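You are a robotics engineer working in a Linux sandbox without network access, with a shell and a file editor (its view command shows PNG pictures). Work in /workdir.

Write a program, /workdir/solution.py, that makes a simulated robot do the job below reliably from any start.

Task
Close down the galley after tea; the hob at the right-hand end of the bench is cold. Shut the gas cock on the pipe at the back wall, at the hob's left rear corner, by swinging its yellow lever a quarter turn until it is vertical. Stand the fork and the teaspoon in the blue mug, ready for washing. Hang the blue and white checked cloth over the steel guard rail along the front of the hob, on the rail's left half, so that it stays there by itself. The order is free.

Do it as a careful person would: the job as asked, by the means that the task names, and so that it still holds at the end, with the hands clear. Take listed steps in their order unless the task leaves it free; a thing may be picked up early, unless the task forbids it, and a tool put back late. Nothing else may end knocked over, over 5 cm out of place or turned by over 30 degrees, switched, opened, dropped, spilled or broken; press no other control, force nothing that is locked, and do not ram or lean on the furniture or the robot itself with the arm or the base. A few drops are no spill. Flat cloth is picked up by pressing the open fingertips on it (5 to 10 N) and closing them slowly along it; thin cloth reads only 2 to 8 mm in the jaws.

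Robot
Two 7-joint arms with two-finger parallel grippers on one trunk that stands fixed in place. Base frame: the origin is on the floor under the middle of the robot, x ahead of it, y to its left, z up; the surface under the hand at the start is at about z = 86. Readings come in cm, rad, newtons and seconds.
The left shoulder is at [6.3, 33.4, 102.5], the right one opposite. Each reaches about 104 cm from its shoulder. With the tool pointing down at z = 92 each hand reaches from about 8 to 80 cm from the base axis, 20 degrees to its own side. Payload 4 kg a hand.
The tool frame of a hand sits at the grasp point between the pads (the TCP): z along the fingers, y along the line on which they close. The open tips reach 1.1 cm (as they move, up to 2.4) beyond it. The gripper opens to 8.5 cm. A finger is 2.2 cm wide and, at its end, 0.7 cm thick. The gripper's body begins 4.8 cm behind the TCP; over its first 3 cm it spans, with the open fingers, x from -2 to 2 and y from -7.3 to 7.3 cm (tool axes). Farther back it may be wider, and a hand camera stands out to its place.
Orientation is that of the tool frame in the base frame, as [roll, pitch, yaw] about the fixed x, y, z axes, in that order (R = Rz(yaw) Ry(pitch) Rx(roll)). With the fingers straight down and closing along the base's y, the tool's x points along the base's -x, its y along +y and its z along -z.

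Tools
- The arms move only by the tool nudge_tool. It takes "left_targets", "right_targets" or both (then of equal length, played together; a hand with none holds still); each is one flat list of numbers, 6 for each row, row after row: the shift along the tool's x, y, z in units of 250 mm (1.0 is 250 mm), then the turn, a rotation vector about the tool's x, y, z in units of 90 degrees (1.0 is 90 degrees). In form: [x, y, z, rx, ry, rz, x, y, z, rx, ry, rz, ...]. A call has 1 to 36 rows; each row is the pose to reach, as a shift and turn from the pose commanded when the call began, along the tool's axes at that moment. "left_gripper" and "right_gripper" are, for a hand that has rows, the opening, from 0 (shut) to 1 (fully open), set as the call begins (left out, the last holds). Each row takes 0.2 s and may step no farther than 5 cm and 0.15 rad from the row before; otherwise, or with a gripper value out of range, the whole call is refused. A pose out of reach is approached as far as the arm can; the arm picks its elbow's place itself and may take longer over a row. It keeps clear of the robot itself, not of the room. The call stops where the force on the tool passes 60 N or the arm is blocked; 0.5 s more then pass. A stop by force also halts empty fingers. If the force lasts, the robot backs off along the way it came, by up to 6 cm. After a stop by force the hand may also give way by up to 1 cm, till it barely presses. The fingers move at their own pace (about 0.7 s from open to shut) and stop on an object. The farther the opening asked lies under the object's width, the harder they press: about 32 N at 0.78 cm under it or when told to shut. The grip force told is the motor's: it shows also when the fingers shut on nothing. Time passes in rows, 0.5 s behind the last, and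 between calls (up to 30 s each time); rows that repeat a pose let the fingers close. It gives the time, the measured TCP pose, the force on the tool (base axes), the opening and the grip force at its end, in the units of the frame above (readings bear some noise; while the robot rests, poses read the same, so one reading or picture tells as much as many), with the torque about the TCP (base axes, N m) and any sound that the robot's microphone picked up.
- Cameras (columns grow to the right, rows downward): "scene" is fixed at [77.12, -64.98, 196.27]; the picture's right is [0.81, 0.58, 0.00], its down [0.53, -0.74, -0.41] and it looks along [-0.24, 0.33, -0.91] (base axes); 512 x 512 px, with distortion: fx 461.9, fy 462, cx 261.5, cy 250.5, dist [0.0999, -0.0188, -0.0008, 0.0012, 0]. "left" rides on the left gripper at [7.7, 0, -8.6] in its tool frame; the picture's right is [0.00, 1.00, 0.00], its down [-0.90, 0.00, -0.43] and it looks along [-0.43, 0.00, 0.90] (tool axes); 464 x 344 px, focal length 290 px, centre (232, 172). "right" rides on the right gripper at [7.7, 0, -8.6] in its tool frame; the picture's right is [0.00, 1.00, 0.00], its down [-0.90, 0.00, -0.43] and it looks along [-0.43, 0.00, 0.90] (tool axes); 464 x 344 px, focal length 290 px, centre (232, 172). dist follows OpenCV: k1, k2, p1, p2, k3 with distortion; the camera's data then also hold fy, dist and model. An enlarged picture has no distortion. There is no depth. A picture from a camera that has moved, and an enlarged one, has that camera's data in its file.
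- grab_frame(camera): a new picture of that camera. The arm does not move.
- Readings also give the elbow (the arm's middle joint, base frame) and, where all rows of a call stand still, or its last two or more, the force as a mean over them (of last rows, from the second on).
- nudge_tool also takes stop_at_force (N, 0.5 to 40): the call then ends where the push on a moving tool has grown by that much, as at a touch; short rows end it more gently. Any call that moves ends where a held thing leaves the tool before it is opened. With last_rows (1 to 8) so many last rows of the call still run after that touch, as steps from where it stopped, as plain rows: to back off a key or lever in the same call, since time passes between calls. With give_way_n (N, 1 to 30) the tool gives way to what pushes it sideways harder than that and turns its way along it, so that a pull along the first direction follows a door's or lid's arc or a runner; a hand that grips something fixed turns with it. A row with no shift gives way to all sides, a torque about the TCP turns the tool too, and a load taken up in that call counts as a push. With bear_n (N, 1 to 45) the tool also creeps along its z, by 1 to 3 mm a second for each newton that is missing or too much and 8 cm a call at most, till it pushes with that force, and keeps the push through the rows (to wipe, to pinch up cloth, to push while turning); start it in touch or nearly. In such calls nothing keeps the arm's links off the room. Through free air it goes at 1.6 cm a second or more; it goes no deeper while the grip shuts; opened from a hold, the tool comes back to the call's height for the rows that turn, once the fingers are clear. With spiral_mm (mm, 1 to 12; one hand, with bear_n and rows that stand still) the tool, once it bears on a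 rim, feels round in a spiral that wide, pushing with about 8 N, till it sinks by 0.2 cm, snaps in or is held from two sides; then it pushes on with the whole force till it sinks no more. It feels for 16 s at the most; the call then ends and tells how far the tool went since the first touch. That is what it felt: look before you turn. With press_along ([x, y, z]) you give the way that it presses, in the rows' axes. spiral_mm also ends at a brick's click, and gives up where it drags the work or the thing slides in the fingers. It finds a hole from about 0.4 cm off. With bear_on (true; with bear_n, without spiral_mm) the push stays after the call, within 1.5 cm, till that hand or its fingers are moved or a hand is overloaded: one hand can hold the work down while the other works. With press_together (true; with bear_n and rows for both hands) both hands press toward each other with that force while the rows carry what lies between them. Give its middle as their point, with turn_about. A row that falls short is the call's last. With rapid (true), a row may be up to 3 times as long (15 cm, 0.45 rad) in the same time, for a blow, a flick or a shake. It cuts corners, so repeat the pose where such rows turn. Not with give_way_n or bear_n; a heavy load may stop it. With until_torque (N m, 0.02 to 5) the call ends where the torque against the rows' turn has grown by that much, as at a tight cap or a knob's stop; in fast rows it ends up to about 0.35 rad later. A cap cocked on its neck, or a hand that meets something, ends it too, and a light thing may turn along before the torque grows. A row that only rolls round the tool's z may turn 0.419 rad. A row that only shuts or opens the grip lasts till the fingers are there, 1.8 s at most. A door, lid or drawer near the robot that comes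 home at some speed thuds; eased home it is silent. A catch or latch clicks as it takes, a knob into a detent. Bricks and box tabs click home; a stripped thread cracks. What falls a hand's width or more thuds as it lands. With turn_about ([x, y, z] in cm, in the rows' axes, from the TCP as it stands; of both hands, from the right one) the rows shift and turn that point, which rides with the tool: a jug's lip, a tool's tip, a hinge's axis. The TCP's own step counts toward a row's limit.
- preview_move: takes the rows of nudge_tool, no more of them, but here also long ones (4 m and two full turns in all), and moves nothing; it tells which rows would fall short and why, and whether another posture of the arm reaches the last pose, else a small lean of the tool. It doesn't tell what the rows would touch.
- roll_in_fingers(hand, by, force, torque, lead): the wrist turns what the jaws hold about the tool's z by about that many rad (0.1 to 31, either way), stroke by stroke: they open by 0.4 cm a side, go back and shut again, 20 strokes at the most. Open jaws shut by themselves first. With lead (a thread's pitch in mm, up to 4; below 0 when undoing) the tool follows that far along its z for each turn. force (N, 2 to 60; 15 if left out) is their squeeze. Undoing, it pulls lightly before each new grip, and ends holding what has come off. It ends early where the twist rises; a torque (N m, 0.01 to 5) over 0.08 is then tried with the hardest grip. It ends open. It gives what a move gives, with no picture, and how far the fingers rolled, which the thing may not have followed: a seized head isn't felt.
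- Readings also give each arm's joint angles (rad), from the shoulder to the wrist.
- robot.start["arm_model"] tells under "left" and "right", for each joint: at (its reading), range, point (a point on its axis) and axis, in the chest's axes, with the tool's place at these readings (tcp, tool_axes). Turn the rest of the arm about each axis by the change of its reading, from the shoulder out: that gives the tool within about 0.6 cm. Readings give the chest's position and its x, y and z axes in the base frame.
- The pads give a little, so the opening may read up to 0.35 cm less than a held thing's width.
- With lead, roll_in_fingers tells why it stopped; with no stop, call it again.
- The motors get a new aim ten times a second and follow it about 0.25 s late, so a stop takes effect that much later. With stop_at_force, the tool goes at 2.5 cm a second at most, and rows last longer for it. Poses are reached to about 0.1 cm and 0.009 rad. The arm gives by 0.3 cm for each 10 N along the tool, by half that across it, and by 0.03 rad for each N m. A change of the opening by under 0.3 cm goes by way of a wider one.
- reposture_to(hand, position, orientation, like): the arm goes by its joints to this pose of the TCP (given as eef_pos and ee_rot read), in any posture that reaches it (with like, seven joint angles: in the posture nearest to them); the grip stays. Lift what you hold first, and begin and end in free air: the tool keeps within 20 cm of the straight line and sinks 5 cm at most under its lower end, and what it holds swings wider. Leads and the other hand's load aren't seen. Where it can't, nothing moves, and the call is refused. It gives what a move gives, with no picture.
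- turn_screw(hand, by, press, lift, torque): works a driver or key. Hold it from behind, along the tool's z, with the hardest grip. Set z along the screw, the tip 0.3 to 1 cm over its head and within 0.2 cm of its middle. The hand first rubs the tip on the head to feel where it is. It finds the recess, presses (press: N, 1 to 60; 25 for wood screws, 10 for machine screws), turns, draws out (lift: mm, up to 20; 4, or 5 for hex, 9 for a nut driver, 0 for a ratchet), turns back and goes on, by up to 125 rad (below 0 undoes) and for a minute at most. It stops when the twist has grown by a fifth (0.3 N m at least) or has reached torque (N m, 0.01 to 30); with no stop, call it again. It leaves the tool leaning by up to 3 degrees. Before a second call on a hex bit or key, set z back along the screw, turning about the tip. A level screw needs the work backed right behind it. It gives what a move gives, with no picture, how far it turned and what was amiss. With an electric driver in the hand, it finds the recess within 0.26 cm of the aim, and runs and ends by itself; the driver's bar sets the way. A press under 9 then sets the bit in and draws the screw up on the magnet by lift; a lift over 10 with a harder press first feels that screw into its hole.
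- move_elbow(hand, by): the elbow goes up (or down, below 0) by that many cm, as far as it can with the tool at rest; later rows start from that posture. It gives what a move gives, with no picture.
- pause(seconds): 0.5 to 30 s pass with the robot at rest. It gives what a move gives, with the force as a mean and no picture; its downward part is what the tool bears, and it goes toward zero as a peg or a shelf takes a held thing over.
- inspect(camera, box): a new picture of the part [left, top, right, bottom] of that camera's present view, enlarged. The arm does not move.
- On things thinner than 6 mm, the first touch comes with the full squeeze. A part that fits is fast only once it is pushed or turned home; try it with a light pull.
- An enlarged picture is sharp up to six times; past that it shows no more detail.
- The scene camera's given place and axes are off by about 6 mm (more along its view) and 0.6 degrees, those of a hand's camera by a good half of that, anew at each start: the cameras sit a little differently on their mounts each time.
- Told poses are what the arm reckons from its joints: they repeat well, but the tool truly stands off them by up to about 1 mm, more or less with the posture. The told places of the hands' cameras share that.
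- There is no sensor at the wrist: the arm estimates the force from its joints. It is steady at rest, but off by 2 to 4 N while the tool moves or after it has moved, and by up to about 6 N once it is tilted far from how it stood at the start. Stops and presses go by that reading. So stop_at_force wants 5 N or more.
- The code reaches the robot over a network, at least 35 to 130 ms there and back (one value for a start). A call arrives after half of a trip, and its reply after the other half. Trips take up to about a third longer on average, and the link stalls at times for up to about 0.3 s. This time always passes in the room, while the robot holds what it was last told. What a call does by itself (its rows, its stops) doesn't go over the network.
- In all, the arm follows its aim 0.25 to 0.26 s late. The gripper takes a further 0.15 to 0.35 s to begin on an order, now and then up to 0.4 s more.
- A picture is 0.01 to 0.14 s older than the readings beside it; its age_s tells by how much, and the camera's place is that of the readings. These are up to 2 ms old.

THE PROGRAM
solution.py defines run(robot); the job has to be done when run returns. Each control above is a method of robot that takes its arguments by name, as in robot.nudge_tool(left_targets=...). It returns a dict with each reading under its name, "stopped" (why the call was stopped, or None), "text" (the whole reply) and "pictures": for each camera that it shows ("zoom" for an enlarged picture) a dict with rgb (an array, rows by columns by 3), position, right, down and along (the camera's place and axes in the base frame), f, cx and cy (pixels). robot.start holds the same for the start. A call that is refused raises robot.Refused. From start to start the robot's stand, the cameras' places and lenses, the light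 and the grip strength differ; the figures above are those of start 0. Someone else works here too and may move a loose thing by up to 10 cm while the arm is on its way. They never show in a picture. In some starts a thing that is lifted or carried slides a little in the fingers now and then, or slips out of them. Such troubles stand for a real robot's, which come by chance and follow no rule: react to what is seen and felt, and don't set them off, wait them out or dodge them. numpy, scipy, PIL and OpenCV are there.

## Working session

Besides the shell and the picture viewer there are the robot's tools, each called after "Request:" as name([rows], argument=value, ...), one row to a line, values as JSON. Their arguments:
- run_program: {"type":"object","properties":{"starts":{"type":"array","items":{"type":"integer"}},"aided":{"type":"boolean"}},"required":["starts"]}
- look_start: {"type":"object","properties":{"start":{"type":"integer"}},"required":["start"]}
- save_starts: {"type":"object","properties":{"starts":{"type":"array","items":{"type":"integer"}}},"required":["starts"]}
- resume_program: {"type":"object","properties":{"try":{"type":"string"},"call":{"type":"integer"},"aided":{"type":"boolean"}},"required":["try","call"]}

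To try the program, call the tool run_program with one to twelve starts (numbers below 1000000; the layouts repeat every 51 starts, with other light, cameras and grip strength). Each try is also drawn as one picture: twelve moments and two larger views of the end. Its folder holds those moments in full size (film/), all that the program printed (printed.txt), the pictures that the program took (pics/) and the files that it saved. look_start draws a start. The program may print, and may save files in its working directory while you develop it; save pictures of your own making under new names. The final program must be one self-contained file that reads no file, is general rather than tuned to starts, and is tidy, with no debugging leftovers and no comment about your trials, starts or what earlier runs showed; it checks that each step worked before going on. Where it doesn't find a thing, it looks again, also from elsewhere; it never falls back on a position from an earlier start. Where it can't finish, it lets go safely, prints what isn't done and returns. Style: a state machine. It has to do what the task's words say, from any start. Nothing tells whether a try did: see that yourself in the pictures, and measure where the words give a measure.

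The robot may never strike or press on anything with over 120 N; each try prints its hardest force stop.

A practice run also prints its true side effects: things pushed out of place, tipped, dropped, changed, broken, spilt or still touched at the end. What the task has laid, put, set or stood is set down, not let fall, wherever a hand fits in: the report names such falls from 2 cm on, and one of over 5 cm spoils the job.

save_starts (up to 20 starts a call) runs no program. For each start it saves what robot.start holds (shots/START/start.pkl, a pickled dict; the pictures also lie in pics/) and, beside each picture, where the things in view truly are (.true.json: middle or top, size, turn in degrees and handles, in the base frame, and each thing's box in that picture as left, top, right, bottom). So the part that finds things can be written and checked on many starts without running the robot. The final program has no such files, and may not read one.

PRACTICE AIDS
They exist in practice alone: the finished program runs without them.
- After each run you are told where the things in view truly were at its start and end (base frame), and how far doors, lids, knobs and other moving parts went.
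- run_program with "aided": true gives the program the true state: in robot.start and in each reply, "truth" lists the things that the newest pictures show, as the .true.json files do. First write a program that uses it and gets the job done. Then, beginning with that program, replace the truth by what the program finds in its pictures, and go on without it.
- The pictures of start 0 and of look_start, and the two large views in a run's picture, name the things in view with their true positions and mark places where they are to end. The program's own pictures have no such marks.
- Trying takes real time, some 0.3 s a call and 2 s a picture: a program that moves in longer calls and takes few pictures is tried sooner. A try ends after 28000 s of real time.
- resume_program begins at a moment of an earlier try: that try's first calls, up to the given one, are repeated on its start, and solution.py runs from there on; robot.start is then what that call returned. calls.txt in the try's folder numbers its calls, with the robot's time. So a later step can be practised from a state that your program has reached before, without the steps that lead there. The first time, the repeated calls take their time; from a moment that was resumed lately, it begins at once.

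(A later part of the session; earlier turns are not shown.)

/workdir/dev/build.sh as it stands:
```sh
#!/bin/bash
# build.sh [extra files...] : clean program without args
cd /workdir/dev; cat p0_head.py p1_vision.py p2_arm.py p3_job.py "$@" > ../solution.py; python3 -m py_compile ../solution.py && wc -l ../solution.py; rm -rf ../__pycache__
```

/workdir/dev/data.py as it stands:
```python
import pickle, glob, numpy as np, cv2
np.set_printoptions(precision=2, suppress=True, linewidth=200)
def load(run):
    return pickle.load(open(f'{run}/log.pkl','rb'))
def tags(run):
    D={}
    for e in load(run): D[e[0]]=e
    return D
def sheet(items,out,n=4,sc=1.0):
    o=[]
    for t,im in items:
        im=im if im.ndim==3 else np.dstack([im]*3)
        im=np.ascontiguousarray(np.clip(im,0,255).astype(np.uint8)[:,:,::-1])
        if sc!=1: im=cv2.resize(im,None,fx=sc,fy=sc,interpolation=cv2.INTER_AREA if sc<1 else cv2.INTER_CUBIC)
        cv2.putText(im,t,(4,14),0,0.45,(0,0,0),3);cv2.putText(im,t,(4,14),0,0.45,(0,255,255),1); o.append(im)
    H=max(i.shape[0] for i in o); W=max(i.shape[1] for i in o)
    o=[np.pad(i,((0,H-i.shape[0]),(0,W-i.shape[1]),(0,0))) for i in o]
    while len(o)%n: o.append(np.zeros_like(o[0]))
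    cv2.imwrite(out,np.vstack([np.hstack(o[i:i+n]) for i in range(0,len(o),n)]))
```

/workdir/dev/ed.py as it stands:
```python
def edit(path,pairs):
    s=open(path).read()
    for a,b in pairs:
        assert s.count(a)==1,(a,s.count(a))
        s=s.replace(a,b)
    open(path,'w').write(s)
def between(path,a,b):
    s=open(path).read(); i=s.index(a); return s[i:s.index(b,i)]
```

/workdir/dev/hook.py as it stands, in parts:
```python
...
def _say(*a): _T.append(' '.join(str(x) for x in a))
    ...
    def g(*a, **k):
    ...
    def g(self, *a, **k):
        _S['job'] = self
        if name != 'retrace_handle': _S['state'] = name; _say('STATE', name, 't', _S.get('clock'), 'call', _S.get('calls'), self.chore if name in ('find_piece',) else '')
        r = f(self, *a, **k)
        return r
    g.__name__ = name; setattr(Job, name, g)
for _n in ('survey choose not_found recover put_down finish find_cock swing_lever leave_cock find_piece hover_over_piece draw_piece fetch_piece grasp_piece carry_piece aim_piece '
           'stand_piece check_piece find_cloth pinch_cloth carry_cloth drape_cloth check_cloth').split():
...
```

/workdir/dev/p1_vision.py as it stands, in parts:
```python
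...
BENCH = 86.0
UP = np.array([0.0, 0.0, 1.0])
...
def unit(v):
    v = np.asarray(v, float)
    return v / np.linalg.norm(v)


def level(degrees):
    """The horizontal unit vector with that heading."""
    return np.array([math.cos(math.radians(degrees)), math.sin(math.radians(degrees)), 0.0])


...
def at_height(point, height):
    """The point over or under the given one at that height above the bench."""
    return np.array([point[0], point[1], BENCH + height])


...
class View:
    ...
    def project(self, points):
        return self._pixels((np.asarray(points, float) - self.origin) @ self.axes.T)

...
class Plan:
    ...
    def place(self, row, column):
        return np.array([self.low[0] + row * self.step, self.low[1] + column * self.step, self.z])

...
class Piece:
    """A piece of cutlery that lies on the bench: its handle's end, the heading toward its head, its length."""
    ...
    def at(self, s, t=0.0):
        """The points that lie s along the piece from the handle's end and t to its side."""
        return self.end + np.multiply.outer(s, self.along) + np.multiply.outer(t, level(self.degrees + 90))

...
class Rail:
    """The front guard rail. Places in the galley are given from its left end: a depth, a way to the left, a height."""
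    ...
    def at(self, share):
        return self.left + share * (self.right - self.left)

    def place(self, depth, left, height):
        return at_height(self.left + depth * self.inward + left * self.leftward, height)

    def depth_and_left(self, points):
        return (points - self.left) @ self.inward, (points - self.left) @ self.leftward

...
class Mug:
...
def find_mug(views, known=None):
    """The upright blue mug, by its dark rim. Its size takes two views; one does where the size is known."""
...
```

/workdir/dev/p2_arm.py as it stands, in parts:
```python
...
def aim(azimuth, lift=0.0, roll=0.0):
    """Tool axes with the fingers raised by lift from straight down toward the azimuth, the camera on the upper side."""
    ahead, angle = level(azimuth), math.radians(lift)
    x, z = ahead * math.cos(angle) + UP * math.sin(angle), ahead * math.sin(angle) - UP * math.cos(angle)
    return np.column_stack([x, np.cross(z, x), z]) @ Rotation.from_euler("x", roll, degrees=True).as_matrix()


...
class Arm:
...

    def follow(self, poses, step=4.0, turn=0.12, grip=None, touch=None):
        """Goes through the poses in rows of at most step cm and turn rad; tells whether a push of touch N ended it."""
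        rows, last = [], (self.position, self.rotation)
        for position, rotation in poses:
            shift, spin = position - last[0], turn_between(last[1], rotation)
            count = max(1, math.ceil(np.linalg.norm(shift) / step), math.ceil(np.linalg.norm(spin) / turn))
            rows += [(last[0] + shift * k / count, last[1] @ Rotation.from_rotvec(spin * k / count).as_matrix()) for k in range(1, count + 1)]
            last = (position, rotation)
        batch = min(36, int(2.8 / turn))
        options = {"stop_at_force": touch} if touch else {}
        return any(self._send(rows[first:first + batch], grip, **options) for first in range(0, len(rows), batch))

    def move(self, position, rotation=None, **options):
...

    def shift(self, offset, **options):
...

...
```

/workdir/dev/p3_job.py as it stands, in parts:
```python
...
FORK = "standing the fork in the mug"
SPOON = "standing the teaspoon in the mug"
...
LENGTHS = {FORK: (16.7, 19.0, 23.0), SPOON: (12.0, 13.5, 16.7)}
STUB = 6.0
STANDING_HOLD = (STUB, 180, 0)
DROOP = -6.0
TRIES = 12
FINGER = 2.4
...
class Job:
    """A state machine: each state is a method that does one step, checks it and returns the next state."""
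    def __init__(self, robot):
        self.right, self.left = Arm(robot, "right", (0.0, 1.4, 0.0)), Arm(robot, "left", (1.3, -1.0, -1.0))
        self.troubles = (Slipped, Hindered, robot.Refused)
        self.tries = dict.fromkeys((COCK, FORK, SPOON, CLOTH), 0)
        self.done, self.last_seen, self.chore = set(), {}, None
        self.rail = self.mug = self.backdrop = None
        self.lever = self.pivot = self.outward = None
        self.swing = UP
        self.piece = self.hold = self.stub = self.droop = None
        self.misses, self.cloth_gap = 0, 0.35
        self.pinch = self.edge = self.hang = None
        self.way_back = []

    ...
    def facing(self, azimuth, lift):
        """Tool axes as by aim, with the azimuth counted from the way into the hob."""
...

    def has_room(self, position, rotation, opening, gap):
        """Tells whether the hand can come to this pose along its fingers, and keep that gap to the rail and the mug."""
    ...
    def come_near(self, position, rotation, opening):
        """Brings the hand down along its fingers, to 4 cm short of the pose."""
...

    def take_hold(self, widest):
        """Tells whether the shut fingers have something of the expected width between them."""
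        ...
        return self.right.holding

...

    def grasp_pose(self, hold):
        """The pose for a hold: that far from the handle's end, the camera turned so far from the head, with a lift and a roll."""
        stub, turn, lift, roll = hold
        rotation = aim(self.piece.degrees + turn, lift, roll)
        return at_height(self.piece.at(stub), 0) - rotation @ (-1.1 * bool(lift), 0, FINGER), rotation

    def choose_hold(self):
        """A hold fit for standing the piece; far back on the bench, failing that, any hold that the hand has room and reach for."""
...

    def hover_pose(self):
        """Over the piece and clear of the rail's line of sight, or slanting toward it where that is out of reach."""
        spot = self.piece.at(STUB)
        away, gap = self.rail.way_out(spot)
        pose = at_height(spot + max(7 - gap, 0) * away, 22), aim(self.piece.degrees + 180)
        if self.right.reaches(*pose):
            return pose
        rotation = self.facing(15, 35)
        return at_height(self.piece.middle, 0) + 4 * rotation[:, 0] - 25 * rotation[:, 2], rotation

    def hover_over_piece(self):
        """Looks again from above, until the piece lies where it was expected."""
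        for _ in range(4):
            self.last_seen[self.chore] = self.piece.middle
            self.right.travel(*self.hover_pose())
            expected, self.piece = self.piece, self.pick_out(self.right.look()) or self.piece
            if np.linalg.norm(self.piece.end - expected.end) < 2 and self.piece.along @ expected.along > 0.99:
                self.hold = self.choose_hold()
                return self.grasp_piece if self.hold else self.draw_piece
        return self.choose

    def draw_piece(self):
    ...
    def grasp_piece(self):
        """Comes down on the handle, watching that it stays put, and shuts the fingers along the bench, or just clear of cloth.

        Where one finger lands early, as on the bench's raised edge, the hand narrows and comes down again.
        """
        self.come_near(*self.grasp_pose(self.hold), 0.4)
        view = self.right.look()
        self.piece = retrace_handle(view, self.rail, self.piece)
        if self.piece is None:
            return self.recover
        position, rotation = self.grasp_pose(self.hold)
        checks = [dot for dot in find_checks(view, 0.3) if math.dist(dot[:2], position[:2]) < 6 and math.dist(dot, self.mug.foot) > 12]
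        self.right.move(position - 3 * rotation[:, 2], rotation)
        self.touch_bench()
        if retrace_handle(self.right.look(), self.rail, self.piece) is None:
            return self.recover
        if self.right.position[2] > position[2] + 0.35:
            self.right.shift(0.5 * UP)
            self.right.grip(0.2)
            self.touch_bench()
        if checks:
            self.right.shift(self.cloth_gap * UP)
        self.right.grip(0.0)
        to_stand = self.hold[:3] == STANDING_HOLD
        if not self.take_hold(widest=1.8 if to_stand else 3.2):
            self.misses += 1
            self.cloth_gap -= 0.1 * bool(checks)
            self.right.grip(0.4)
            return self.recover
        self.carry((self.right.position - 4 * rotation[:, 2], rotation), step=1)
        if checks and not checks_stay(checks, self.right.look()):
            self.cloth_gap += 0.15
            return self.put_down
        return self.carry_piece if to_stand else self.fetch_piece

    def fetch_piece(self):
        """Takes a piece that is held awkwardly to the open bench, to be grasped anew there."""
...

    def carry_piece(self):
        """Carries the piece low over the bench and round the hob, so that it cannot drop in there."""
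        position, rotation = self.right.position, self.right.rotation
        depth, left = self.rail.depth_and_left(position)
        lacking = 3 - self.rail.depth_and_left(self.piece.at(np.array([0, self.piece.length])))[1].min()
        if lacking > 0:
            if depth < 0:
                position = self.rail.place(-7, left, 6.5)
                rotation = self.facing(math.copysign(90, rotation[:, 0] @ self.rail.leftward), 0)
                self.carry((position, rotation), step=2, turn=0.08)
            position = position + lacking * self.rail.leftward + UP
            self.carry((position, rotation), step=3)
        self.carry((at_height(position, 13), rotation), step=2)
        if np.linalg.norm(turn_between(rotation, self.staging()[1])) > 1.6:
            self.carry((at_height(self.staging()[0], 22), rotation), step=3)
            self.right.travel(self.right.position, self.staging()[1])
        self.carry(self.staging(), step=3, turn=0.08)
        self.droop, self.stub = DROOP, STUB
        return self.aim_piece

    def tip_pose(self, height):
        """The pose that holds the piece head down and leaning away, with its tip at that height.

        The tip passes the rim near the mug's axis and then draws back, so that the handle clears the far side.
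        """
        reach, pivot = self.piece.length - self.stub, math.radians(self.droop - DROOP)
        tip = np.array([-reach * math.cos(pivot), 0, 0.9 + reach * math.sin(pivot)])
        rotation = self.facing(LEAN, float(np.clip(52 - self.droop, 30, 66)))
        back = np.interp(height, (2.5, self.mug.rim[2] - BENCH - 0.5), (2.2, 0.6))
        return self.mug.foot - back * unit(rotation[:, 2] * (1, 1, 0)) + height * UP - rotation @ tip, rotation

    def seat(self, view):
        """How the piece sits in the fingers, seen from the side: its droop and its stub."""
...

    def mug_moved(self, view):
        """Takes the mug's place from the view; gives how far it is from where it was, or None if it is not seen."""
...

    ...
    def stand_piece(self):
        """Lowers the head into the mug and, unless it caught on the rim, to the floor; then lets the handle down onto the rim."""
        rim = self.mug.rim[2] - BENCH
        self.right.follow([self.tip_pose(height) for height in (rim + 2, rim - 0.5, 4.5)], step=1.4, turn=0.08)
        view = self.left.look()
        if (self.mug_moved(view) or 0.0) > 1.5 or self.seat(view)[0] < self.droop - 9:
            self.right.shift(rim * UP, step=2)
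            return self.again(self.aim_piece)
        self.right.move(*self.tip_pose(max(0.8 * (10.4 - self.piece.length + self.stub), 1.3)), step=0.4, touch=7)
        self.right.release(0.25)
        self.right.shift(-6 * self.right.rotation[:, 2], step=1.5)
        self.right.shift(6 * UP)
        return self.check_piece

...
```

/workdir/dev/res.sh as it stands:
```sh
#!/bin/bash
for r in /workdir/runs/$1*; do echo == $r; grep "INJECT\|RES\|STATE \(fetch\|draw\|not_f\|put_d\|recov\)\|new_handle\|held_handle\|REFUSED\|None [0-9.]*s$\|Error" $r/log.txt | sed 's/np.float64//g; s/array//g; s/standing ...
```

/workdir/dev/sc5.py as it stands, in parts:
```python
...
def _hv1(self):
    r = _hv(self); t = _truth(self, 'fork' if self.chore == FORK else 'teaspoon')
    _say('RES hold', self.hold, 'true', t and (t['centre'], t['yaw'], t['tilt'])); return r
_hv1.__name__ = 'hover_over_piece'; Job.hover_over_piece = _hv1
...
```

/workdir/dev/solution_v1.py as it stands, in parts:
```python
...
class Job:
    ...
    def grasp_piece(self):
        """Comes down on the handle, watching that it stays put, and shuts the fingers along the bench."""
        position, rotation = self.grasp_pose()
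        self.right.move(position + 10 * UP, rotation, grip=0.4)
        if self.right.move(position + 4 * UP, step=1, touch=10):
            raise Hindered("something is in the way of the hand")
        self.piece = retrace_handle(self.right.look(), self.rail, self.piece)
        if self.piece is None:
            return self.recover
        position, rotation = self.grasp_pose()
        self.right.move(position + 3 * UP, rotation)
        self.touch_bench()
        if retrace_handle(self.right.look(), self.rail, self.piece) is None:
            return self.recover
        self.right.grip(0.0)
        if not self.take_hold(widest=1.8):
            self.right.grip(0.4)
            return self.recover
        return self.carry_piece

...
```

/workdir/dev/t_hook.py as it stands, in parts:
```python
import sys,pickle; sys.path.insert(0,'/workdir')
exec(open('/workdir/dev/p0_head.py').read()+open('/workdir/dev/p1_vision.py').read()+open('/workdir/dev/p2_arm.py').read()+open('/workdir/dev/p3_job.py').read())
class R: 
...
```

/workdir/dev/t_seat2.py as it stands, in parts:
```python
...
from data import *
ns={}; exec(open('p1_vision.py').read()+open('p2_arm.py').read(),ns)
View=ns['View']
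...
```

```bash
cd /workdir/dev; python3 - <<'EOF'
from ed import *
f='p3_job.py'
edit(f,[(between(f,'    def grasp_pose(self, hold):','    def hover_pose(self):'),'''    def grasp_pose(self, roll):
        """The fingertips on the bench astride the handle, the camera toward its end, the hand rolled by so many degrees."""
        rotation = aim(self.piece.degrees + 180, 0, roll)
        return at_height(self.piece.at(STUB), 0) - FINGER * rotation[:, 2], rotation

'''),
('''STANDING_HOLD = (STUB, 180, 0)
''',''),
('''        self.piece = self.hold = self.stub = self.droop = None
        self.misses, self.cloth_gap = 0, 0.35
''','''        self.piece = self.roll = self.stub = self.droop = None
        self.slides, self.cloth_gap = 0, 0.35
'''),
('''                self.hold = self.choose_hold()
                return self.grasp_piece if self.hold else self.draw_piece
        return self.choose
''','''                return self.choose_grasp
        return self.choose

    def choose_grasp(self):
        """Takes the most upright grasp that the hand has room and reach for; failing that, the piece is shifted first."""
        for self.roll in (0, 4, -4, 8, -8):
            if self.has_room(*self.grasp_pose(self.roll), 0.4, 0.4 if abs(self.roll) > 4 else 0.8):
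                return self.grasp_piece
        return self.slide_piece if self.rail.depth_and_left(self.piece.middle)[0] > 24 else self.draw_piece

    def slide_piece(self):
        """Rests the shut fingertips on a piece that lies far back or by the mug, and slides it out to the open bench."""
        spots = np.roll(self.piece.at(np.array([0.82, 0.5, 0.25]) * self.piece.length), -self.slides, axis=0)
        rotations = [self.facing(azimuth, lift) for azimuth in (0, 25, -25, 50, -50, -80) for lift in (12, 24, 36, 46)]
        poses = ((at_height(spot, 0.4) - rotation @ (-1.1, 0, FINGER), rotation) for spot in spots for rotation in rotations)
        position, rotation = next((pose for pose in poses if self.has_room(*pose, 0.0, 0.5)), (None, None))
        if position is None:
            return self.draw_piece
        self.slides += 1
        self.come_near(position + 1.5 * UP, rotation, 0.0)
        self.right.move(position + 1.5 * UP, step=0.5, touch=7)
        self.right.move(position - 1.5 * UP, step=0.4, touch=7)
        self.last_seen[self.chore] = goal = self.rail.place(22, 16, 0)
        ways = (-8 * self.rail.inward, (goal - self.piece.middle) * (1, 1, 0))
        self.right.follow([(self.right.position + way, rotation) for way in ways], step=1.2, bear_n=7, press_along=list(-UP @ rotation))
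        self.right.shift(15 * UP, step=2)
        return self.choose
'''),
('''        self.come_near(*self.grasp_pose(self.hold), 0.4)
''','''        self.come_near(*self.grasp_pose(self.roll), 0.4)
'''),
('''        position, rotation = self.grasp_pose(self.hold)
''','''        position, rotation = self.grasp_pose(self.roll)
'''),
('''        to_stand = self.hold[:3] == STANDING_HOLD
        if not self.take_hold(widest=1.8 if to_stand else 3.2):
            self.misses += 1
''','''        if not self.take_hold(widest=1.8):
'''),
(between(f,'        return self.carry_piece if to_stand','    def carry_piece(self):'),'''        return self.carry_piece

'''),
])
f='p2_arm.py'
edit(f,[('''    def follow(self, poses, step=4.0, turn=0.12, grip=None, touch=None):''','''    def follow(self, poses, step=4.0, turn=0.12, grip=None, touch=None, **options):'''),
('''        options = {"stop_at_force": touch} if touch else {}
''','''        if touch:
            options["stop_at_force"] = touch
''')])
edit('hook.py',[('draw_piece fetch_piece','draw_piece slide_piece choose_grasp')])
edit('sc5.py',[("_say('RES hold', self.hold, 'true'","_say('RES', 'true'")])
edit('res.sh',[('fetch\\|draw','slide\\|draw')])
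EOF
sed -i 's/list(-UP @ rotation)/(-UP @ rotation).tolist()/' p3_job.py
cat > t_hold.py <<'EOF'
from data import *
import time,sys
from multiprocessing import Pool
exec(open('p1_vision.py').read()+open('p2_arm.py').read()+open('p3_job.py').read())
dy=int(sys.argv[1])
class R: start=pickle.load(open('../shots/0/start.pkl','rb')); Refused=KeyError
J=Job(R); J.rail=Rail(np.array([38.1,-36.4+dy,94]),np.array([38.1,-84+dy,94])); J.mug=Mug(np.array([84,-24+dy,93.6]),4.4); J.chore=FORK
class Got(Exception): pass
def cn(p,r,o): raise Got(p,r)
J.come_near=cn
def f(a):
    x,y,d=a; L=float(sys.argv[2]); J.slides=0
    J.piece=p=Piece(at_height(np.array([x,y+dy,0])-level(d)*L/2,.8),d,L)
    pts=p.at(np.linspace(0,L,15))
    if np.linalg.norm(pts[:,:2]-J.mug.rim[:2],axis=1).min()<4.8 or pts[:,1].min()<-35.5+dy: return ' ',0
    t=time.time(); st=J.choose_grasp()
    if st==J.grasp_piece: return '.',0
    try:
        st=st(); st=st()
        c='x'
    except Got as g:
        pos,r=g.args; s=((pos+r@(-1.1,0,FINGER))-p.end)@p.along/L
        c='d' if st==J.draw_piece else 'h' if s>.7 else 'm' if s>.4 else 'e'
    except Exception: c='x'
    return c, time.time()-t
xs=range(68,93,4); ys=range(-8,-33,-3); ds=range(0,360,45)
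with Pool(2) as p: out=p.map(f,[(x,y,d) for x in xs for y in ys for d in ds])
print('   ',*['%-8d'%y for y in ys]); it=iter(out)
for x in xs: print(x,'',*[''.join(next(it)[0] for d in ds) for y in ys])
print(max(o[1] for o in out))
EOF
python3 t_hold.py 5 14; python3 t_hold.py 10 19.3
```

```text
    -8       -11      -14      -17      -20      -23      -26      -29      -32     
68  hh..hh.. ....hh.. ....hh.. ....h... ........ ........ ........ .. ... . h   h   
72  hhhhhhhh hhhhhhhh hh..hh.. hh..hh.. h...hh.. h...hh.. h...h... h. hh. . h   h   
76  hhhhhhhh hhhhhhhh hhhhhhhh hhh hhh   hh  hh   hhh hhm   hh  hh h  hh  m h   h   
80  hhhhhhhh hhhhhhhh hhhhhhhh hh  hh    h   h                     m  hh  m m   h   
84  hhhhhhhh hhhhhhhh hh hhh m mh hhm m                            e   h    e   h   
88  hhhhhhhh hhhhhhhm mhhhhhmm e  hh  e    h   e                   xd  xd   x   d   
92  mhhhhhhh mmhhhhmm ehhhhxee x hhx xe   xx  xx  xxx xxx  xx  xx  xd  xx   x   x   
0.6404170989990234
    -8       -11      -14      -17      -20      -23      -26      -29      -32     
68  hh.hhhh. ....hhh. ....hh.. ....hh.. ....hh.. ....hh.. .. .hh . .   h    h   h   
72  hhhhhhhh hhhhhhhh hh.hhhh. hh.hhhh.  ..h hh.  ..h h..  . . h . h   h    h   h   
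76  hhhhhhhh hhhhhhhh hhh hhh  hhh hhh   hh  hh   hhh hhm    h   . m   h    m   h   
80  hhhhhhhh hhhhhhhh hh  hh   mh  hh    h   h                     m   h    m   h   
84  hhhhhhhh hh hhh h mh hhh m mh hhm m                            e   h    e   h   
88  hhhhhhmm mhhhhhmm e  hh  e e  hh  e    h   e                   x   x    x   d   
92  mmmhhhmm mmhhhhmm e hhh ee x hhh ee   xh  xx  xxx xxx  x   x   x   x    x   x   
0.7083454132080078
```

```bash
cd /workdir/dev; python3 - <<'EOF'
from ed import *
f='p3_job.py'
edit(f,[('''        self.last_seen[self.chore] = goal = self.rail.place(22, 16, 0)
        ways = (-8 * self.rail.inward, (goal - self.piece.middle) * (1, 1, 0))
        self.right.follow([(self.right.position + way, rotation) for way in ways], step=1.2, bear_n=7, press_along=(-UP @ rotation).tolist())
''','''        self.last_seen[self.chore] = self.rail.place(26, 15, 0)
        way = (self.last_seen[self.chore] - self.piece.middle) * (1, 1, 0)
        poses = [(self.right.position + part, rotation) for part in (0.4 * (way @ self.rail.inward) * self.rail.inward, way)]
        self.right.follow(poses, step=1.2, bear_n=7, press_along=(-UP @ rotation).tolist())
''')])
EOF
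sed 's/xs=range(68,93,4)/xs=range(52,69,4)/' t_hold.py > t_hold2.py; python3 t_hold2.py 10 19.3; python3 t_hold2.py 0 19.3; ./build.sh hook.py sc_base.py sc5.py
```

```text
    -8       -11      -14      -17      -20      -23      -26      -29      -32     
52  ........ ........ ........ ........ ........ ........ .. ... . .   .    d   d   
56  ........ ........ ........ ........ ........ ........ .. ... . .   .    d   d   
60  .....d.. .....d.. ........ ........ ........ ........ .. ... . .   .    d   d   
64  ....hh.. ....hh.. ....hh.. ....hh.. ........ ........ .. ... . .   .    h   h   
68  hh.hhhh. ....hhh. ....hh.. ....hh.. ....hh.. ....hh.. .. .hh . .   h    h   h   
0.2875664234161377
    -8       -11      -14      -17      -20      -23      -26      -29      -32     
52  ........ ........ ........ ........ ........ ........ .. ... . .   .    d   d   
56  ........ ........ ........ ........ ........ ........ .. ... . .   .    d   d   
60  ........ ........ ........ ........ ........ ........ .. ... . .   .    d   d   
64  ........ ........ ........ ........ ........ ........ .. ... . .   .    h   h   
68  ....hh.. ....hh.. ....hh.. ....h... ....h... ....h... .. .h. . .   h    h   h   
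0.24497008323669434
1456 ../solution.py
```

Request:
run_program(starts=[38,30,31], aided=true)

```text
start 38: the program ran to its end; ended at 625 s after 367 calls; force stops 0; side effects: none; picture: runs/029_start38/film.png
truly, at the start (base frame, cm): gas cock middle [94.4, -39.8, 105.0], turned to 90.0 degrees (shut 0.0, open 90.0); fork middle [63.0, -15.0, 87.1], turned -90.0 degrees; mug blue top [84.0, -19.0, 86.4], turned -90.0 degrees; teaspoon middle [31.0, -40.0, 86.7], turned -90.0 degrees; dish cloth middle [40.0, -12.9, 86.2], its own corners [[28.4, -0.9, 86.3], [28.2, -24.6, 86.1], [51.9, -24.3, 86.1], [51.9, -2.0, 86.1]], 97% lying open; cereal bowl middle [62.0, 8.5, 89.4], turned -90.0 degrees
truly, at the end (base frame, cm): gas cock middle [94.4, -39.8, 105.0], turned to 90.0 degrees (shut 0.0, open 90.0); fork middle [88.3, -18.0, 93.7], turned -150.0 degrees; mug blue top [85.5, -19.7, 86.4], turned -100.0 degrees; teaspoon middle [87.3, -20.1, 91.8], turned -148.0 degrees; dish cloth middle [40.0, -12.9, 86.2], its own corners [[28.4, -0.9, 86.3], [28.2, -24.6, 86.1], [51.9, -24.3, 86.1], [51.9, -2.0, 86.1]], 97% lying open; galley light switch middle [96.4, -19.7, 122.8], turned to 0.0 degrees (shut 0.0, open 40.0); kitchen scale tare button middle [54.4, 26.5, 87.9], slid to -0.0 (shut 0.0, open 0.2); cereal bowl middle [62.0, 8.5, 89.4], turned -90.0 degrees; kitchen scale middle [63.0, 32.0, 86.9], turned -90.0 degrees; enamel mug middle [85.2, -21.1, 90.0], turned -100.0 degrees; flask cup middle [94.0, 12.0, 109.2], turned -90.0 degrees; funnel middle [81.5, 12.0, 92.2], turned -90.0 degrees; spray bottle trigger middle [91.7, 4.4, 108.5], turned to -0.0 degrees (shut 0.0, open 20.0); measuring jug middle [43.0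, 43.5, 93.2], turned -90.0 degrees; water bottle middle [94.0, 21.5, 96.6], turned -90.0 degrees; vacuum flask middle [94.0, 12.0, 98.6], turned -90.0 degrees
truly, parts that move: gas cock turns from 0 (shut) to 90 (open) degrees: 90 at the start, 90 to 90 on the way, 90 at the end; kitchen scale tare button slides from 0 (shut) to 2 (open) mm: -0 at the start, -0 to -0 on the way, -0 at the end; dial turns from 0 (shut) to 355 (open) degrees: 0 at the start, 0 to 0 on the way, 0 at the end; spray bottle trigger turns from 0 (shut) to 20 (open) degrees: -0 at the start, -0 to -0 on the way, -0 at the end; water pump switch turns from 0 (shut) to 40 (open) degrees: 40 at the start, 40 to 40 on the way, 40 at the end; galley light switch turns from 0 (shut) to 40 (open) degrees: 0 at the start, 0 to 0 on the way, 0 at the end; hob front left knob turns from 0 (shut) to 160 (open) degrees: 0 at the start, 0 to 0 on the way, 0 at the end
Trouble while standing the fork in the mug: the thing slipped out of the fingers
Trouble while standing the fork in the mug: injected
Trouble while standing the fork in the mug: injected
Trouble while standing the teaspoon in the mug: the thing slipped out of the fingers
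Trouble while standing the teaspoon in the mug: injected
Trouble while standing the teaspoon in the mug: the thing slipped out of the fingers
Trouble while standing the teaspoon in the mug: injected
Trouble while standing the teaspoon in the mug: injected
Done: shutting the gas cock
Done: standing the fork in the mug
Done: standing the teaspoon in the mug
Done: hanging the cloth over the rail

start 30: the program ran to its end; ended at 541 s after 322 calls; force stops 0; side effects: none; picture: runs/029_start30/film.png
truly, at the start (base frame, cm): gas cock middle [94.4, -44.7, 105.0], turned to 90.0 degrees (shut 0.0, open 90.0); fork middle [63.0, -20.0, 87.1], turned -90.0 degrees; mug blue top [84.0, -24.0, 86.4], turned -90.0 degrees; teaspoon middle [31.0, -45.0, 86.7], turned -90.0 degrees; dish cloth middle [40.0, -17.9, 86.2], its own corners [[28.4, -5.9, 86.3], [28.2, -29.6, 86.1], [51.9, -29.3, 86.1], [51.9, -7.0, 86.1]], 97% lying open; cereal bowl middle [62.0, 3.5, 89.4], turned -90.0 degrees; kitchen scale tare button middle [54.4, 21.5, 87.9], slid to -0.0 (shut 0.0, open 0.2)
truly, at the end (base frame, cm): gas cock middle [94.4, -44.7, 105.0], turned to 90.0 degrees (shut 0.0, open 90.0); fork middle [87.6, -22.2, 93.7], turned -148.0 degrees; mug blue top [84.4, -24.1, 86.4], turned -92.0 degrees; teaspoon middle [83.4, -24.9, 93.1], turned -147.0 degrees; dish cloth middle [40.0, -17.9, 86.2], its own corners [[28.4, -5.9, 86.3], [28.2, -29.6, 86.1], [51.9, -29.3, 86.1], [51.9, -7.0, 86.1]], 97% lying open; galley light switch middle [96.4, -24.7, 122.8], turned to 0.0 degrees (shut 0.0, open 40.0); kitchen scale tare button middle [54.4, 21.5, 87.9], slid to -0.0 (shut 0.0, open 0.2); cereal bowl middle [62.0, 3.5, 89.4], turned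 -90.0 degrees; kitchen scale middle [63.0, 27.0, 86.9], turned -90.0 degrees; water pump switch middle [96.4, -15.3, 121.2], turned to 40.0 degrees (shut 0.0, open 40.0); enamel mug middle [84.4, -25.6, 90.0], turned -92.0 degrees; lid middle [94.0, 16.5, 107.0], turned -90.0 degrees; flask cup middle [94.0, 7.0, 109.2], turned -90.0 degrees; funnel middle [81.5, 7.0, 92.2], turned -90.0 degrees; spray bottle trigger middle [91.7, -0.6, 108.5], turned to -0.0 degrees (shut 0.0, open 20.0); measuring jug middle [43.0, 38.5, 93.2], turned -90.0 degrees
truly, parts that move: gas cock turns from 0 (shut) to 90 (open) degrees: 90 at the start, 90 to 90 on the way, 90 at the end; kitchen scale tare button slides from 0 (shut) to 2 (open) mm: -0 at the start, -0 to -0 on the way, -0 at the end; dial turns from 0 (shut) to 355 (open) degrees: 0 at the start, 0 to 0 on the way, 0 at the end; spray bottle trigger turns from 0 (shut) to 20 (open) degrees: -0 at the start, -0 to -0 on the way, -0 at the end; water pump switch turns from 0 (shut) to 40 (open) degrees: 40 at the start, 40 to 40 on the way, 40 at the end; galley light switch turns from 0 (shut) to 40 (open) degrees: 0 at the start, 0 to 0 on the way, 0 at the end
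Trouble while standing the fork in the mug: injected
Trouble while standing the fork in the mug: injected
Trouble while standing the teaspoon in the mug: injected
Trouble while standing the teaspoon in the mug: injected
Trouble while standing the teaspoon in the mug: injected
Done: shutting the gas cock
Done: standing the fork in the mug
Done: standing the teaspoon in the mug
Done: hanging the cloth over the rail

start 31: the program ran to its end; ended at 550 s after 309 calls; force stops 0; side effects: none; picture: runs/029_start31/film.png
truly, at the start (base frame, cm): gas cock middle [94.4, -34.8, 105.0], turned to 90.0 degrees (shut 0.0, open 90.0); fork middle [63.0, -10.0, 87.1], turned -90.0 degrees; mug blue top [84.0, -14.0, 86.4], turned -90.0 degrees; teaspoon middle [31.0, -35.0, 86.7], turned -90.0 degrees; dish cloth middle [40.0, -7.9, 86.2], its own corners [[28.4, 4.1, 86.3], [28.2, -19.6, 86.1], [51.9, -19.3, 86.1], [51.9, 3.0, 86.1]], 97% lying open; cereal bowl middle [62.0, 13.5, 89.4], turned -90.0 degrees; kitchen scale tare button middle [54.4, 31.5, 87.9], slid to -0.0 (shut 0.0, open 0.2)
truly, at the end (base frame, cm): gas cock middle [94.4, -34.8, 105.0], turned to 90.0 degrees (shut 0.0, open 90.0); fork middle [87.4, -12.0, 93.6], turned -146.0 degrees; mug blue top [84.5, -14.2, 86.4], turned -90.0 degrees; teaspoon middle [86.0, -13.1, 94.2], turned -144.0 degrees; dish cloth middle [40.0, -7.9, 86.2], its own corners [[28.4, 4.1, 86.3], [28.2, -19.6, 86.1], [51.9, -19.3, 86.1], [51.9, 3.0, 86.1]], 97% lying open; galley light switch middle [96.4, -14.7, 122.8], turned to 0.0 degrees (shut 0.0, open 40.0); water pump switch middle [96.4, -5.3, 121.2], turned to 40.0 degrees (shut 0.0, open 40.0); cereal bowl middle [62.0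, 13.5, 89.4], turned -90.0 degrees; kitchen scale middle [63.0, 37.0, 86.9], turned -90.0 degrees; enamel mug middle [84.5, -15.7, 90.0], turned -90.0 degrees; lid middle [94.0, 26.5, 107.0], turned -90.0 degrees; flask cup middle [94.0, 17.0, 109.2], turned -90.0 degrees; funnel middle [81.5, 17.0, 92.2], turned -90.0 degrees; spray bottle trigger middle [91.7, 9.4, 108.5], turned to -0.0 degrees (shut 0.0, open 20.0); measuring jug middle [43.0, 48.5, 93.2], turned -90.0 degrees; plastic cup middle [80.0, 48.5, 91.0], turned -90.0 degrees
truly, parts that move: gas cock turns from 0 (shut) to 90 (open) degrees: 90 at the start, 90 to 90 on the way, 90 at the end; kitchen scale tare button slides from 0 (shut) to 2 (open) mm: -0 at the start, -0 to -0 on the way, -0 at the end; dial turns from 0 (shut) to 355 (open) degrees: 0 at the start, 0 to 0 on the way, 0 at the end; spray bottle trigger turns from 0 (shut) to 20 (open) degrees: -0 at the start, -0 to -0 on the way, -0 at the end; water pump switch turns from 0 (shut) to 40 (open) degrees: 40 at the start, 40 to 40 on the way, 40 at the end; galley light switch turns from 0 (shut) to 40 (open) degrees: 0 at the start, 0 to 0 on the way, 0 at the end
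Trouble while standing the fork in the mug: injected
Trouble while standing the fork in the mug: injected
Trouble while standing the teaspoon in the mug: injected
Trouble while standing the teaspoon in the mug: injected
Trouble while standing the teaspoon in the mug: injected
Done: shutting the gas cock
Done: standing the fork in the mug
Done: standing the teaspoon in the mug
Done: hanging the cloth over the rail
```

```bash
cd /workdir; dev/res.sh 029
```

```text
== /workdir/runs/029_start30
RES true ([63.0, -20.0, 87.1], -90.0, 0);
INJ DROP fork 0.21 at [ 62.68 -20.28 105.1 ];recover; new_handle 0.05;RES true ([71.5, -17.8, 87.1], -152.0, 0);slide_piece;RES true ([63.8, -21.6, 87.1], -152.0, 0);
INJ DROP fork 0.59 at [ 73.9 -20.54 106.91];recover; new_handle 0.12;RES true ([82.0, -15.6, 86.2], -126.0, 175);slide_piece;RES true ([63.9, -21.6, 86.2], -126.0, 175); held_handle (0.0, 5.30); held_handle (-1.0, 5.30); new_handle 0.28;RES true ([31.0, -45.0, 86.7], -90.0, 0);
INJ DROP teaspoon 0.13 at [ 59.19 -20.42 104.03];recover; new_handle 0.07;RES true ([76.4, -13.7, 86.7], -134.0, 13);slide_piece;RES true ([63.6, -21.5, 86.7], -134.0, 0);
INJ DROP teaspoon 0.49 at [ 70.94 -21.45 104.15];recover; new_handle 0.05;RES true ([85.3, -14.2, 86.7], -139.0, 0);slide_piece;RES true ([64.0, -21.3, 86.7], -137.0, 13);
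INJ DROP teaspoon 0.55 at [ 70.96 -21.48 104.12];recover; new_handle 0.06;RES true ([83.2, -14.7, 86.8], -149.0, 176);slide_piece;RES true ([63.6, -21.6, 86.8], -148.0, 176); held_handle (12.0, 6.00); held_handle (11.0, 5.90); find_mug None; held_handle (3.0, 5.50); new_handle 0.16;
== /workdir/runs/029_start31
RES true ([63.0, -10.0, 87.1], -90.0, 0);
INJ DROP fork 0.2 at [ 62.64 -10.21 105.04];recover; new_handle 0.02;RES true ([73.2, -7.5, 87.1], -148.0, 0);slide_piece;RES true ([64.2, -11.6, 87.1], -148.0, 0);
INJ DROP fork 0.48 at [ 69.99 -10.33 106.09];recover; new_handle 0.04;RES true ([81.7, -5.7, 86.2], -118.0, 175);slide_piece;RES true ([64.4, -11.7, 86.2], -118.0, 175); held_handle (1.0, 5.90); held_handle (-1.0, 5.90); new_handle 0.25;RES true ([31.0, -35.0, 86.7], -90.0, 0);
INJ DROP teaspoon 0.29 at [ 63.08 -10.67 104.07];recover; new_handle 0.04;RES true ([81.6, -4.1, 86.7], -144.0, 0);slide_piece;RES true ([64.1, -11.5, 86.7], -143.0, 0);
INJ DROP teaspoon 0.43 at [ 67. -10.97 104.09];recover; new_handle 0.08;RES true ([81.6, -5.4, 86.7], -144.0, 5);slide_piece;RES true ([64.4, -11.6, 86.7], -145.0, 0);
INJ DROP teaspoon 0.54 at [ 70.86 -11.31 104.02];recover; new_handle 0.03;RES true ([87.1, -5.1, 86.7], -138.0, 5);slide_piece;RES true ([64.5, -11.7, 86.7], -136.0, 18); held_handle (-9.0, 5.90); held_handle (-7.0, 5.70); new_handle 0.28;
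== /workdir/runs/029_start38
RES true ([63.0, -15.0, 87.1], -90.0, 0);recover;RES true ([63.2, -14.4, 87.1], -90.0, 0);
INJ DROP fork 0.21 at [ 62.82 -15.39 105.13];recover; new_handle 0.05;RES true ([70.9, -12.8, 87.1], -142.0, 0);slide_piece;RES true ([63.8, -16.9, 87.1], -142.0, 0);
INJ DROP fork 0.44 at [ 70.3 -15.78 106.09];recover; new_handle 0.24;RES true ([80.2, -10.2, 87.1], -157.0, 0);slide_piece;RES true ([63.7, -17.0, 87.1], -157.0, 0); held_handle (0.0, 5.90); held_handle (2.0, 6.20); new_handle 0.22;RES true ([31.0, -40.0, 86.7], -90.0, 0);recover;RES true ([31.2, -30.0, 86.8], -90.0, 13);
INJ DROP teaspoon 0.17 at [ 62.43 -15.8 104.05];recover; new_handle 0.02;RES true ([77.7, -9.1, 86.7], -136.0, 5);slide_piece;RES true ([63.5, -16.9, 86.7], -136.0, 0);recover;RES true ([68.1, -12.0, 86.7], -131.0, 18);
INJ DROP teaspoon 0.35 at [ 65.97 -16.16 104.02];recover; new_handle 0.03;RES true ([81.6, -12.1, 86.8], -145.0, 176);slide_piece;RES true ([63.4, -17.0, 86.8], -145.0, 176);
INJ DROP teaspoon 0.65 at [ 76.67 -17.28 104.02];recover; new_handle 0.03;RES true ([83.5, -12.2, 86.8], -135.0, 176);slide_piece;RES true ([63.6, -17.1, 86.8], -135.0, 176); held_handle (12.0, 5.60); held_handle (11.0, 5.60); new_handle 0.29;
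```

```bash
cd /workdir; for s in 30 31; do tac runs/029_start$s/log.txt | awk '{print} /STATE carry_piece/{exit}' | tac | sed 's/np.float64//g; s/array//g' | cut -c1-150; done
```

```text
STATE carry_piece t 500.1 call 291 
   nudge r [64.61, -21.25, 99.0] o 0.73 F [-3.4, 0.0, -0.3] el 133.21  
   nudge r [55.28, -20.03, 103.94] o 0.73 F [-1.8, -1.3, -1.8] el 142.39  
STATE aim_piece t 503.4 call 293 
   nudge r [55.35, -20.05, 103.96] o 0.73 F [-2.1, -1.1, -1.8] el 142.41  
   nudge l [70.21, -5.25, 114.0] o 8.51 F [-0.8, 0.3, 2.2] el 138.4  
  pic 77 left
     find_mug Mug(rim=([ 84.36, -24.4 ,  93.5 ]), radius=(4.42)) 0.0s
   nudge r [86.53, -22.88, 103.99] o 0.73 F [-0.9, -1.9, -0.2] el 130.8  
  pic 78 left
     find_mug Mug(rim=([ 84.4 , -24.41,  93.5 ]), radius=(4.42)) 0.0s
     held_handle (12.0, 6.000000000000004) 0.0s
STATE stand_piece t 509.3 call 298 
   nudge r [85.97, -23.28, 97.41] o 0.73 F [-1.1, -1.1, -1.1] el 128.31  
  pic 79 left
     find_mug Mug(rim=([ 85.58, -26.16,  93.5 ]), radius=(4.42)) 0.0s
   nudge r [86.04, -23.27, 104.88] o 0.73 F [0.0, -0.6, -1.1] el 129.2  
STATE aim_piece t 513.9 call 301 
   nudge r [55.24, -20.06, 103.96] o 0.73 F [-1.4, 1.0, -0.7] el 142.49  
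   nudge l [71.41, -7.01, 114.07] o 8.51 F [0.7, 0.9, 0.7] el 137.6  
  pic 80 left
     find_mug Mug(rim=([ 84.37, -24.35,  93.5 ]), radius=(4.42)) 0.0s
STATE aim_piece t 517.6 call 304 
   nudge r [55.28, -20.09, 103.96] o 0.73 F [-1.8, 0.6, -0.9] el 142.49  
   nudge l [70.22, -5.22, 114.06] o 8.51 F [1.8, 0.3, 1.3] el 138.41  
  pic 81 left
     find_mug Mug(rim=([ 84.37, -24.47,  93.5 ]), radius=(4.42)) 0.0s
   nudge r [86.75, -22.87, 104.09] o 0.73 F [-2.9, -1.0, 0.3] el 128.51  
  pic 82 left
     find_mug Mug(rim=([ 84.4 , -24.48,  93.5 ]), radius=(4.42)) 0.0s
     held_handle (11.0, 5.900000000000005) 0.0s
STATE stand_piece t 521.8 call 309 
   nudge r [86.03, -23.4, 97.45] o 0.73 F [-1.3, -0.9, 2.0] el 128.52  
  pic 83 left
     find_mug None 0.0s
     held_handle (3.0, 5.500000000000004) 0.0s
   nudge r [85.44, -23.69, 95.38] o 0.73 F [0.0, 0.0, 3.5] el 128.41 {'stop_at_force': 7} 
   nudge r [85.39, -23.76, 95.19] o 2.07 F [-1.7, -1.8, 1.2] el 128.41  
   nudge r [82.21, -26.01, 99.68] o 2.07 F [-3.5, -0.8, -1.2] el 132.1  
   nudge r [82.22, -25.98, 105.77] o 2.07 F [-1.4, -2.2, -0.4] el 133.2  
STATE check_piece t 530.0 call 315 
   nudge r [55.26, -20.11, 104.0] o 2.07 F [-0.6, -0.9, -2.2] el 142.5  
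  pic 84 left
     new_handle 0.16057519614696503 0.0s
   nudge l [61.56, 17.28, 116.73] o 8.51 F [0.2, 0.6, 1.4] el 141.0  
   nudge r [55.31, -20.06, 104.0] o 8.51 F [-1.2, -0.3, -1.8] el 142.5  
   nudge r [70.38, -32.58, 115.86] o 8.51 F [-1.8, -0.8, 0.8] el 139.98  
  pic 85 right
     find_cutlery [] 1.3s
STATE choose t 538.4 call 321 
STATE finish t 538.4 call 321 
   nudge r [70.35, -32.64, 117.91] o 8.51 F [-1.9, -0.6, 2.4] el 139.99  
STATE carry_piece t 523.4 call 289 
   nudge r [65.12, -11.46, 98.96] o 0.66 F [1.0, 1.9, -0.1] el 130.3  
   nudge r [55.22, -10.01, 103.96] o 0.66 F [0.6, 2.2, -0.2] el 141.8  
STATE aim_piece t 526.4 call 291 
   nudge r [55.24, -10.01, 103.98] o 0.66 F [0.5, 2.1, -0.3] el 141.81  
   nudge l [70.18, 5.22, 113.69] o 8.5 F [2.1, 3.3, 1.9] el 139.31  
  pic 77 left
     find_mug Mug(rim=([ 84.25, -14.02,  93.5 ]), radius=(4.42)) 0.0s
   nudge r [86.43, -12.6, 103.99] o 0.66 F [1.0, 4.4, -1.3] el 130.79  
  pic 78 left
     find_mug Mug(rim=([ 84.29, -14.03,  93.5 ]), radius=(4.42)) 0.0s
     held_handle (-9.0, 5.900000000000005) 0.0s
STATE stand_piece t 531.4 call 296 
   nudge r [85.69, -13.07, 97.43] o 0.66 F [1.2, 4.1, 0.8] el 126.3  
  pic 79 left
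     find_mug Mug(rim=([ 83.94, -14.92,  93.5 ]), radius=(4.42)) 0.0s
     held_handle (-7.0, 5.700000000000004) 0.0s
   nudge r [85.09, -13.79, 96.04] o 0.66 F [0.3, 3.2, -0.9] el 125.29 {'stop_at_force': 7} stopped in row 7 (right hand): TOUCH
   nudge r [85.2, -13.79, 96.01] o 2.07 F [0.5, 3.0, 0.1] el 125.22  
   nudge r [80.82, -16.8, 98.92] o 2.07 F [2.9, 3.7, -0.7] el 128.71  
   nudge r [80.82, -16.84, 104.97] o 2.07 F [1.1, 4.4, -1.5] el 132.6  
STATE check_piece t 539.7 call 302 
   nudge r [55.38, -10.06, 104.1] o 2.07 F [0.9, 2.2, -0.1] el 141.58  
  pic 80 left
     new_handle 0.28713464736938477 0.0s
   nudge l [61.46, 27.21, 116.53] o 8.5 F [0.7, 1.6, 3.1] el 139.71  
   nudge r [55.4, -10.05, 104.07] o 8.5 F [0.7, 2.5, 0.4] el 141.58  
   nudge r [68.4, -16.64, 116.03] o 8.5 F [1.1, 2.4, -1.2] el 140.49  
  pic 81 right
     find_cutlery [] 1.3s
STATE choose t 547.8 call 308 
STATE finish t 547.8 call 308 
   nudge r [68.37, -16.67, 118.04] o 8.5 F [2.0, 2.2, -0.2] el 140.39  
```

```bash
cd /workdir/dev; cat > crop.py <<'EOF'
# crop.py scale ncols run:idx ... : crops round the mug
import sys
from data import *
ns={}; exec(open('p1_vision.py').read()+open('p2_arm.py').read(),ns)
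tiles=[]; C={}
for a in sys.argv[3:]:
    run,i=a.split(':'); P=C.setdefault(run,load(glob.glob('../runs/'+run)[0])); q=P[int(i)]
    import re; m=re.findall(r'find_mug Mug\(rim=array\(\[\s*([-\d.]+)\s*,\s*([-\d.]+)',open(glob.glob('../runs/'+run)[0]+'/log.txt').read())[-1]
    v=ns['View'](q[2],q[3]); c=v.project(np.array([float(m[0]),float(m[1]),95.])); x0,y0=max(int(c[0]-70),0),max(int(c[1]-70),0)
    tiles.append((a+' '+q[0],np.array(q[2]['rgb'])[y0:y0+130,x0:x0+140]))
sheet(tiles,'s1.png',n=int(sys.argv[2]),sc=float(sys.argv[1]))
EOF
python3 crop.py 2.4 4 029_start31:{78,79,80,81} 029_start30:{79,83,84,85}
```

```text
(no output)
```

View /workdir/dev/s1.png

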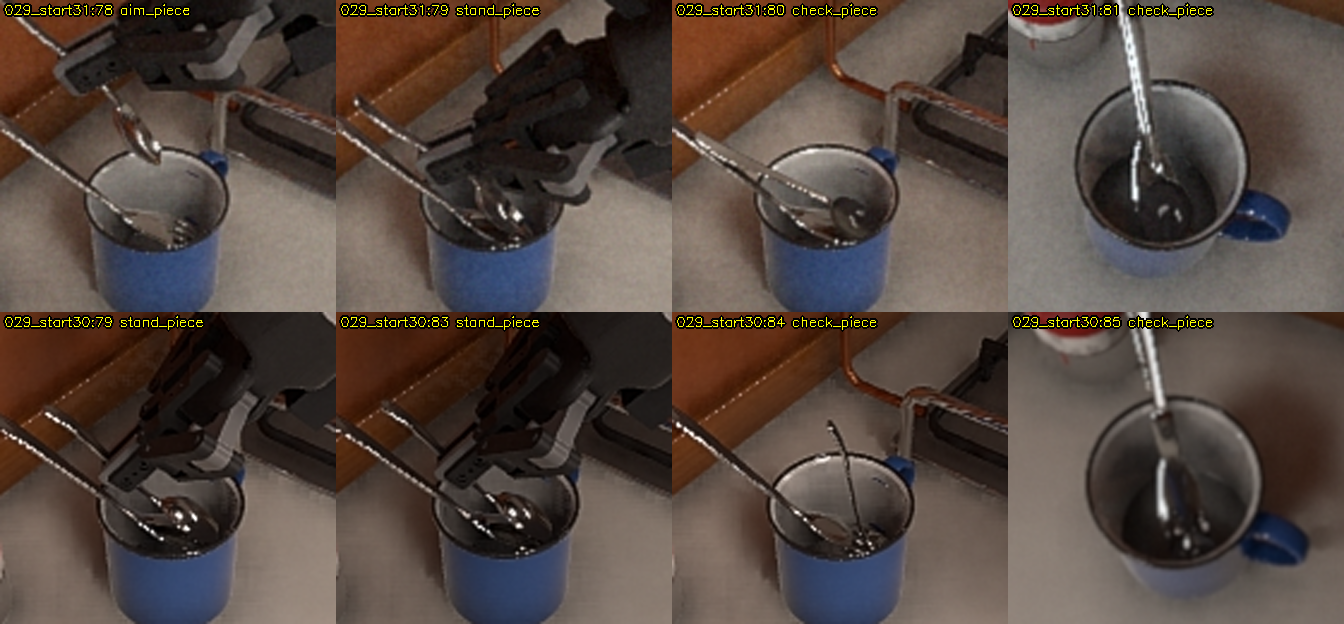

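```bash
cd /workdir/dev; python3 - <<'EOF'
from ed import *
f='p3_job.py'
edit(f,[('self.rail.place(26, 15, 0)','self.rail.place(24.5, 15, 0)'),
('''STUB = 6.0
''','''SIDES = {FORK: 1.3, SPOON: -1.0}
STUB = 6.0
'''),
('''        The tip passes the rim near the mug's axis and then draws back, so that the handle clears the far side.
''','''        The tip passes the rim near the mug's axis. Then it draws back, so that the handle clears the far side,
        and goes to its own side of the mug, so that one piece does not come to lie on the other.
'''),
('''        back = np.interp(height, (2.5, self.mug.rim[2] - BENCH - 0.5), (2.2, 0.6))
        return self.mug.foot - back * unit(rotation[:, 2] * (1, 1, 0)) + height * UP - rotation @ tip, rotation
''','''        sunk = np.interp(height, (3.0, self.mug.rim[2] - BENCH - 0.5), (1.0, 0.35))
        offset = sunk * (SIDES[self.chore] * rotation[:, 1] - 2.0 * unit(rotation[:, 2] * (1, 1, 0)))
        return self.mug.foot + offset + height * UP - rotation @ tip, rotation
'''),
('''        if (self.mug_moved(view) or 0.0) > 1.5 or self.seat(view)[0] < self.droop - 9:
''','''        mug = find_mug([view], self.mug) or self.mug
        if np.linalg.norm(mug.rim - self.mug.rim) > 2.5 or self.seat(view)[0] < self.droop - 9:
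''')])
EOF
grep -n "STATE aim_piece" ../runs/029_start3[01]/log.txt | cut -c1-80; grep -n "grab_frame" ../runs/029_start31/calls.txt | head -3; sed -n 1,5p ../runs/029_start31/calls.txt | cut -c1-200
```

```text
../runs/029_start30/log.txt:33:STATE aim_piece t 61.3 call 20 
../runs/029_start30/log.txt:107:STATE aim_piece t 131.3 call 66 
../runs/029_start30/log.txt:180:STATE aim_piece t 203.2 call 112 
../runs/029_start30/log.txt:239:STATE aim_piece t 260.5 call 149 
../runs/029_start30/log.txt:325:STATE aim_piece t 354.8 call 203 
../runs/029_start30/log.txt:396:STATE aim_piece t 430.7 call 247 
../runs/029_start30/log.txt:470:STATE aim_piece t 503.4 call 293 
../runs/029_start30/log.txt:484:STATE aim_piece t 513.9 call 301 
../runs/029_start30/log.txt:489:STATE aim_piece t 517.6 call 304 
../runs/029_start31/log.txt:33:STATE aim_piece t 60.7 call 20 
../runs/029_start31/log.txt:107:STATE aim_piece t 135.3 call 66 
../runs/029_start31/log.txt:178:STATE aim_piece t 208.3 call 110 
../runs/029_start31/log.txt:237:STATE aim_piece t 269.8 call 147 
../runs/029_start31/log.txt:323:STATE aim_piece t 368.4 call 201 
../runs/029_start31/log.txt:394:STATE aim_piece t 443.3 call 245 
../runs/029_start31/log.txt:468:STATE aim_piece t 526.4 call 291 
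6:6 34.5 s grab_frame
8:8 37.5 s grab_frame
9:9 38.8 s grab_frame
1 16.6 s reposture_to
2 22.3 s reposture_to
3 28.9 s reposture_to
4 30.3 s nudge_tool
5 34.4 s reposture_to
```

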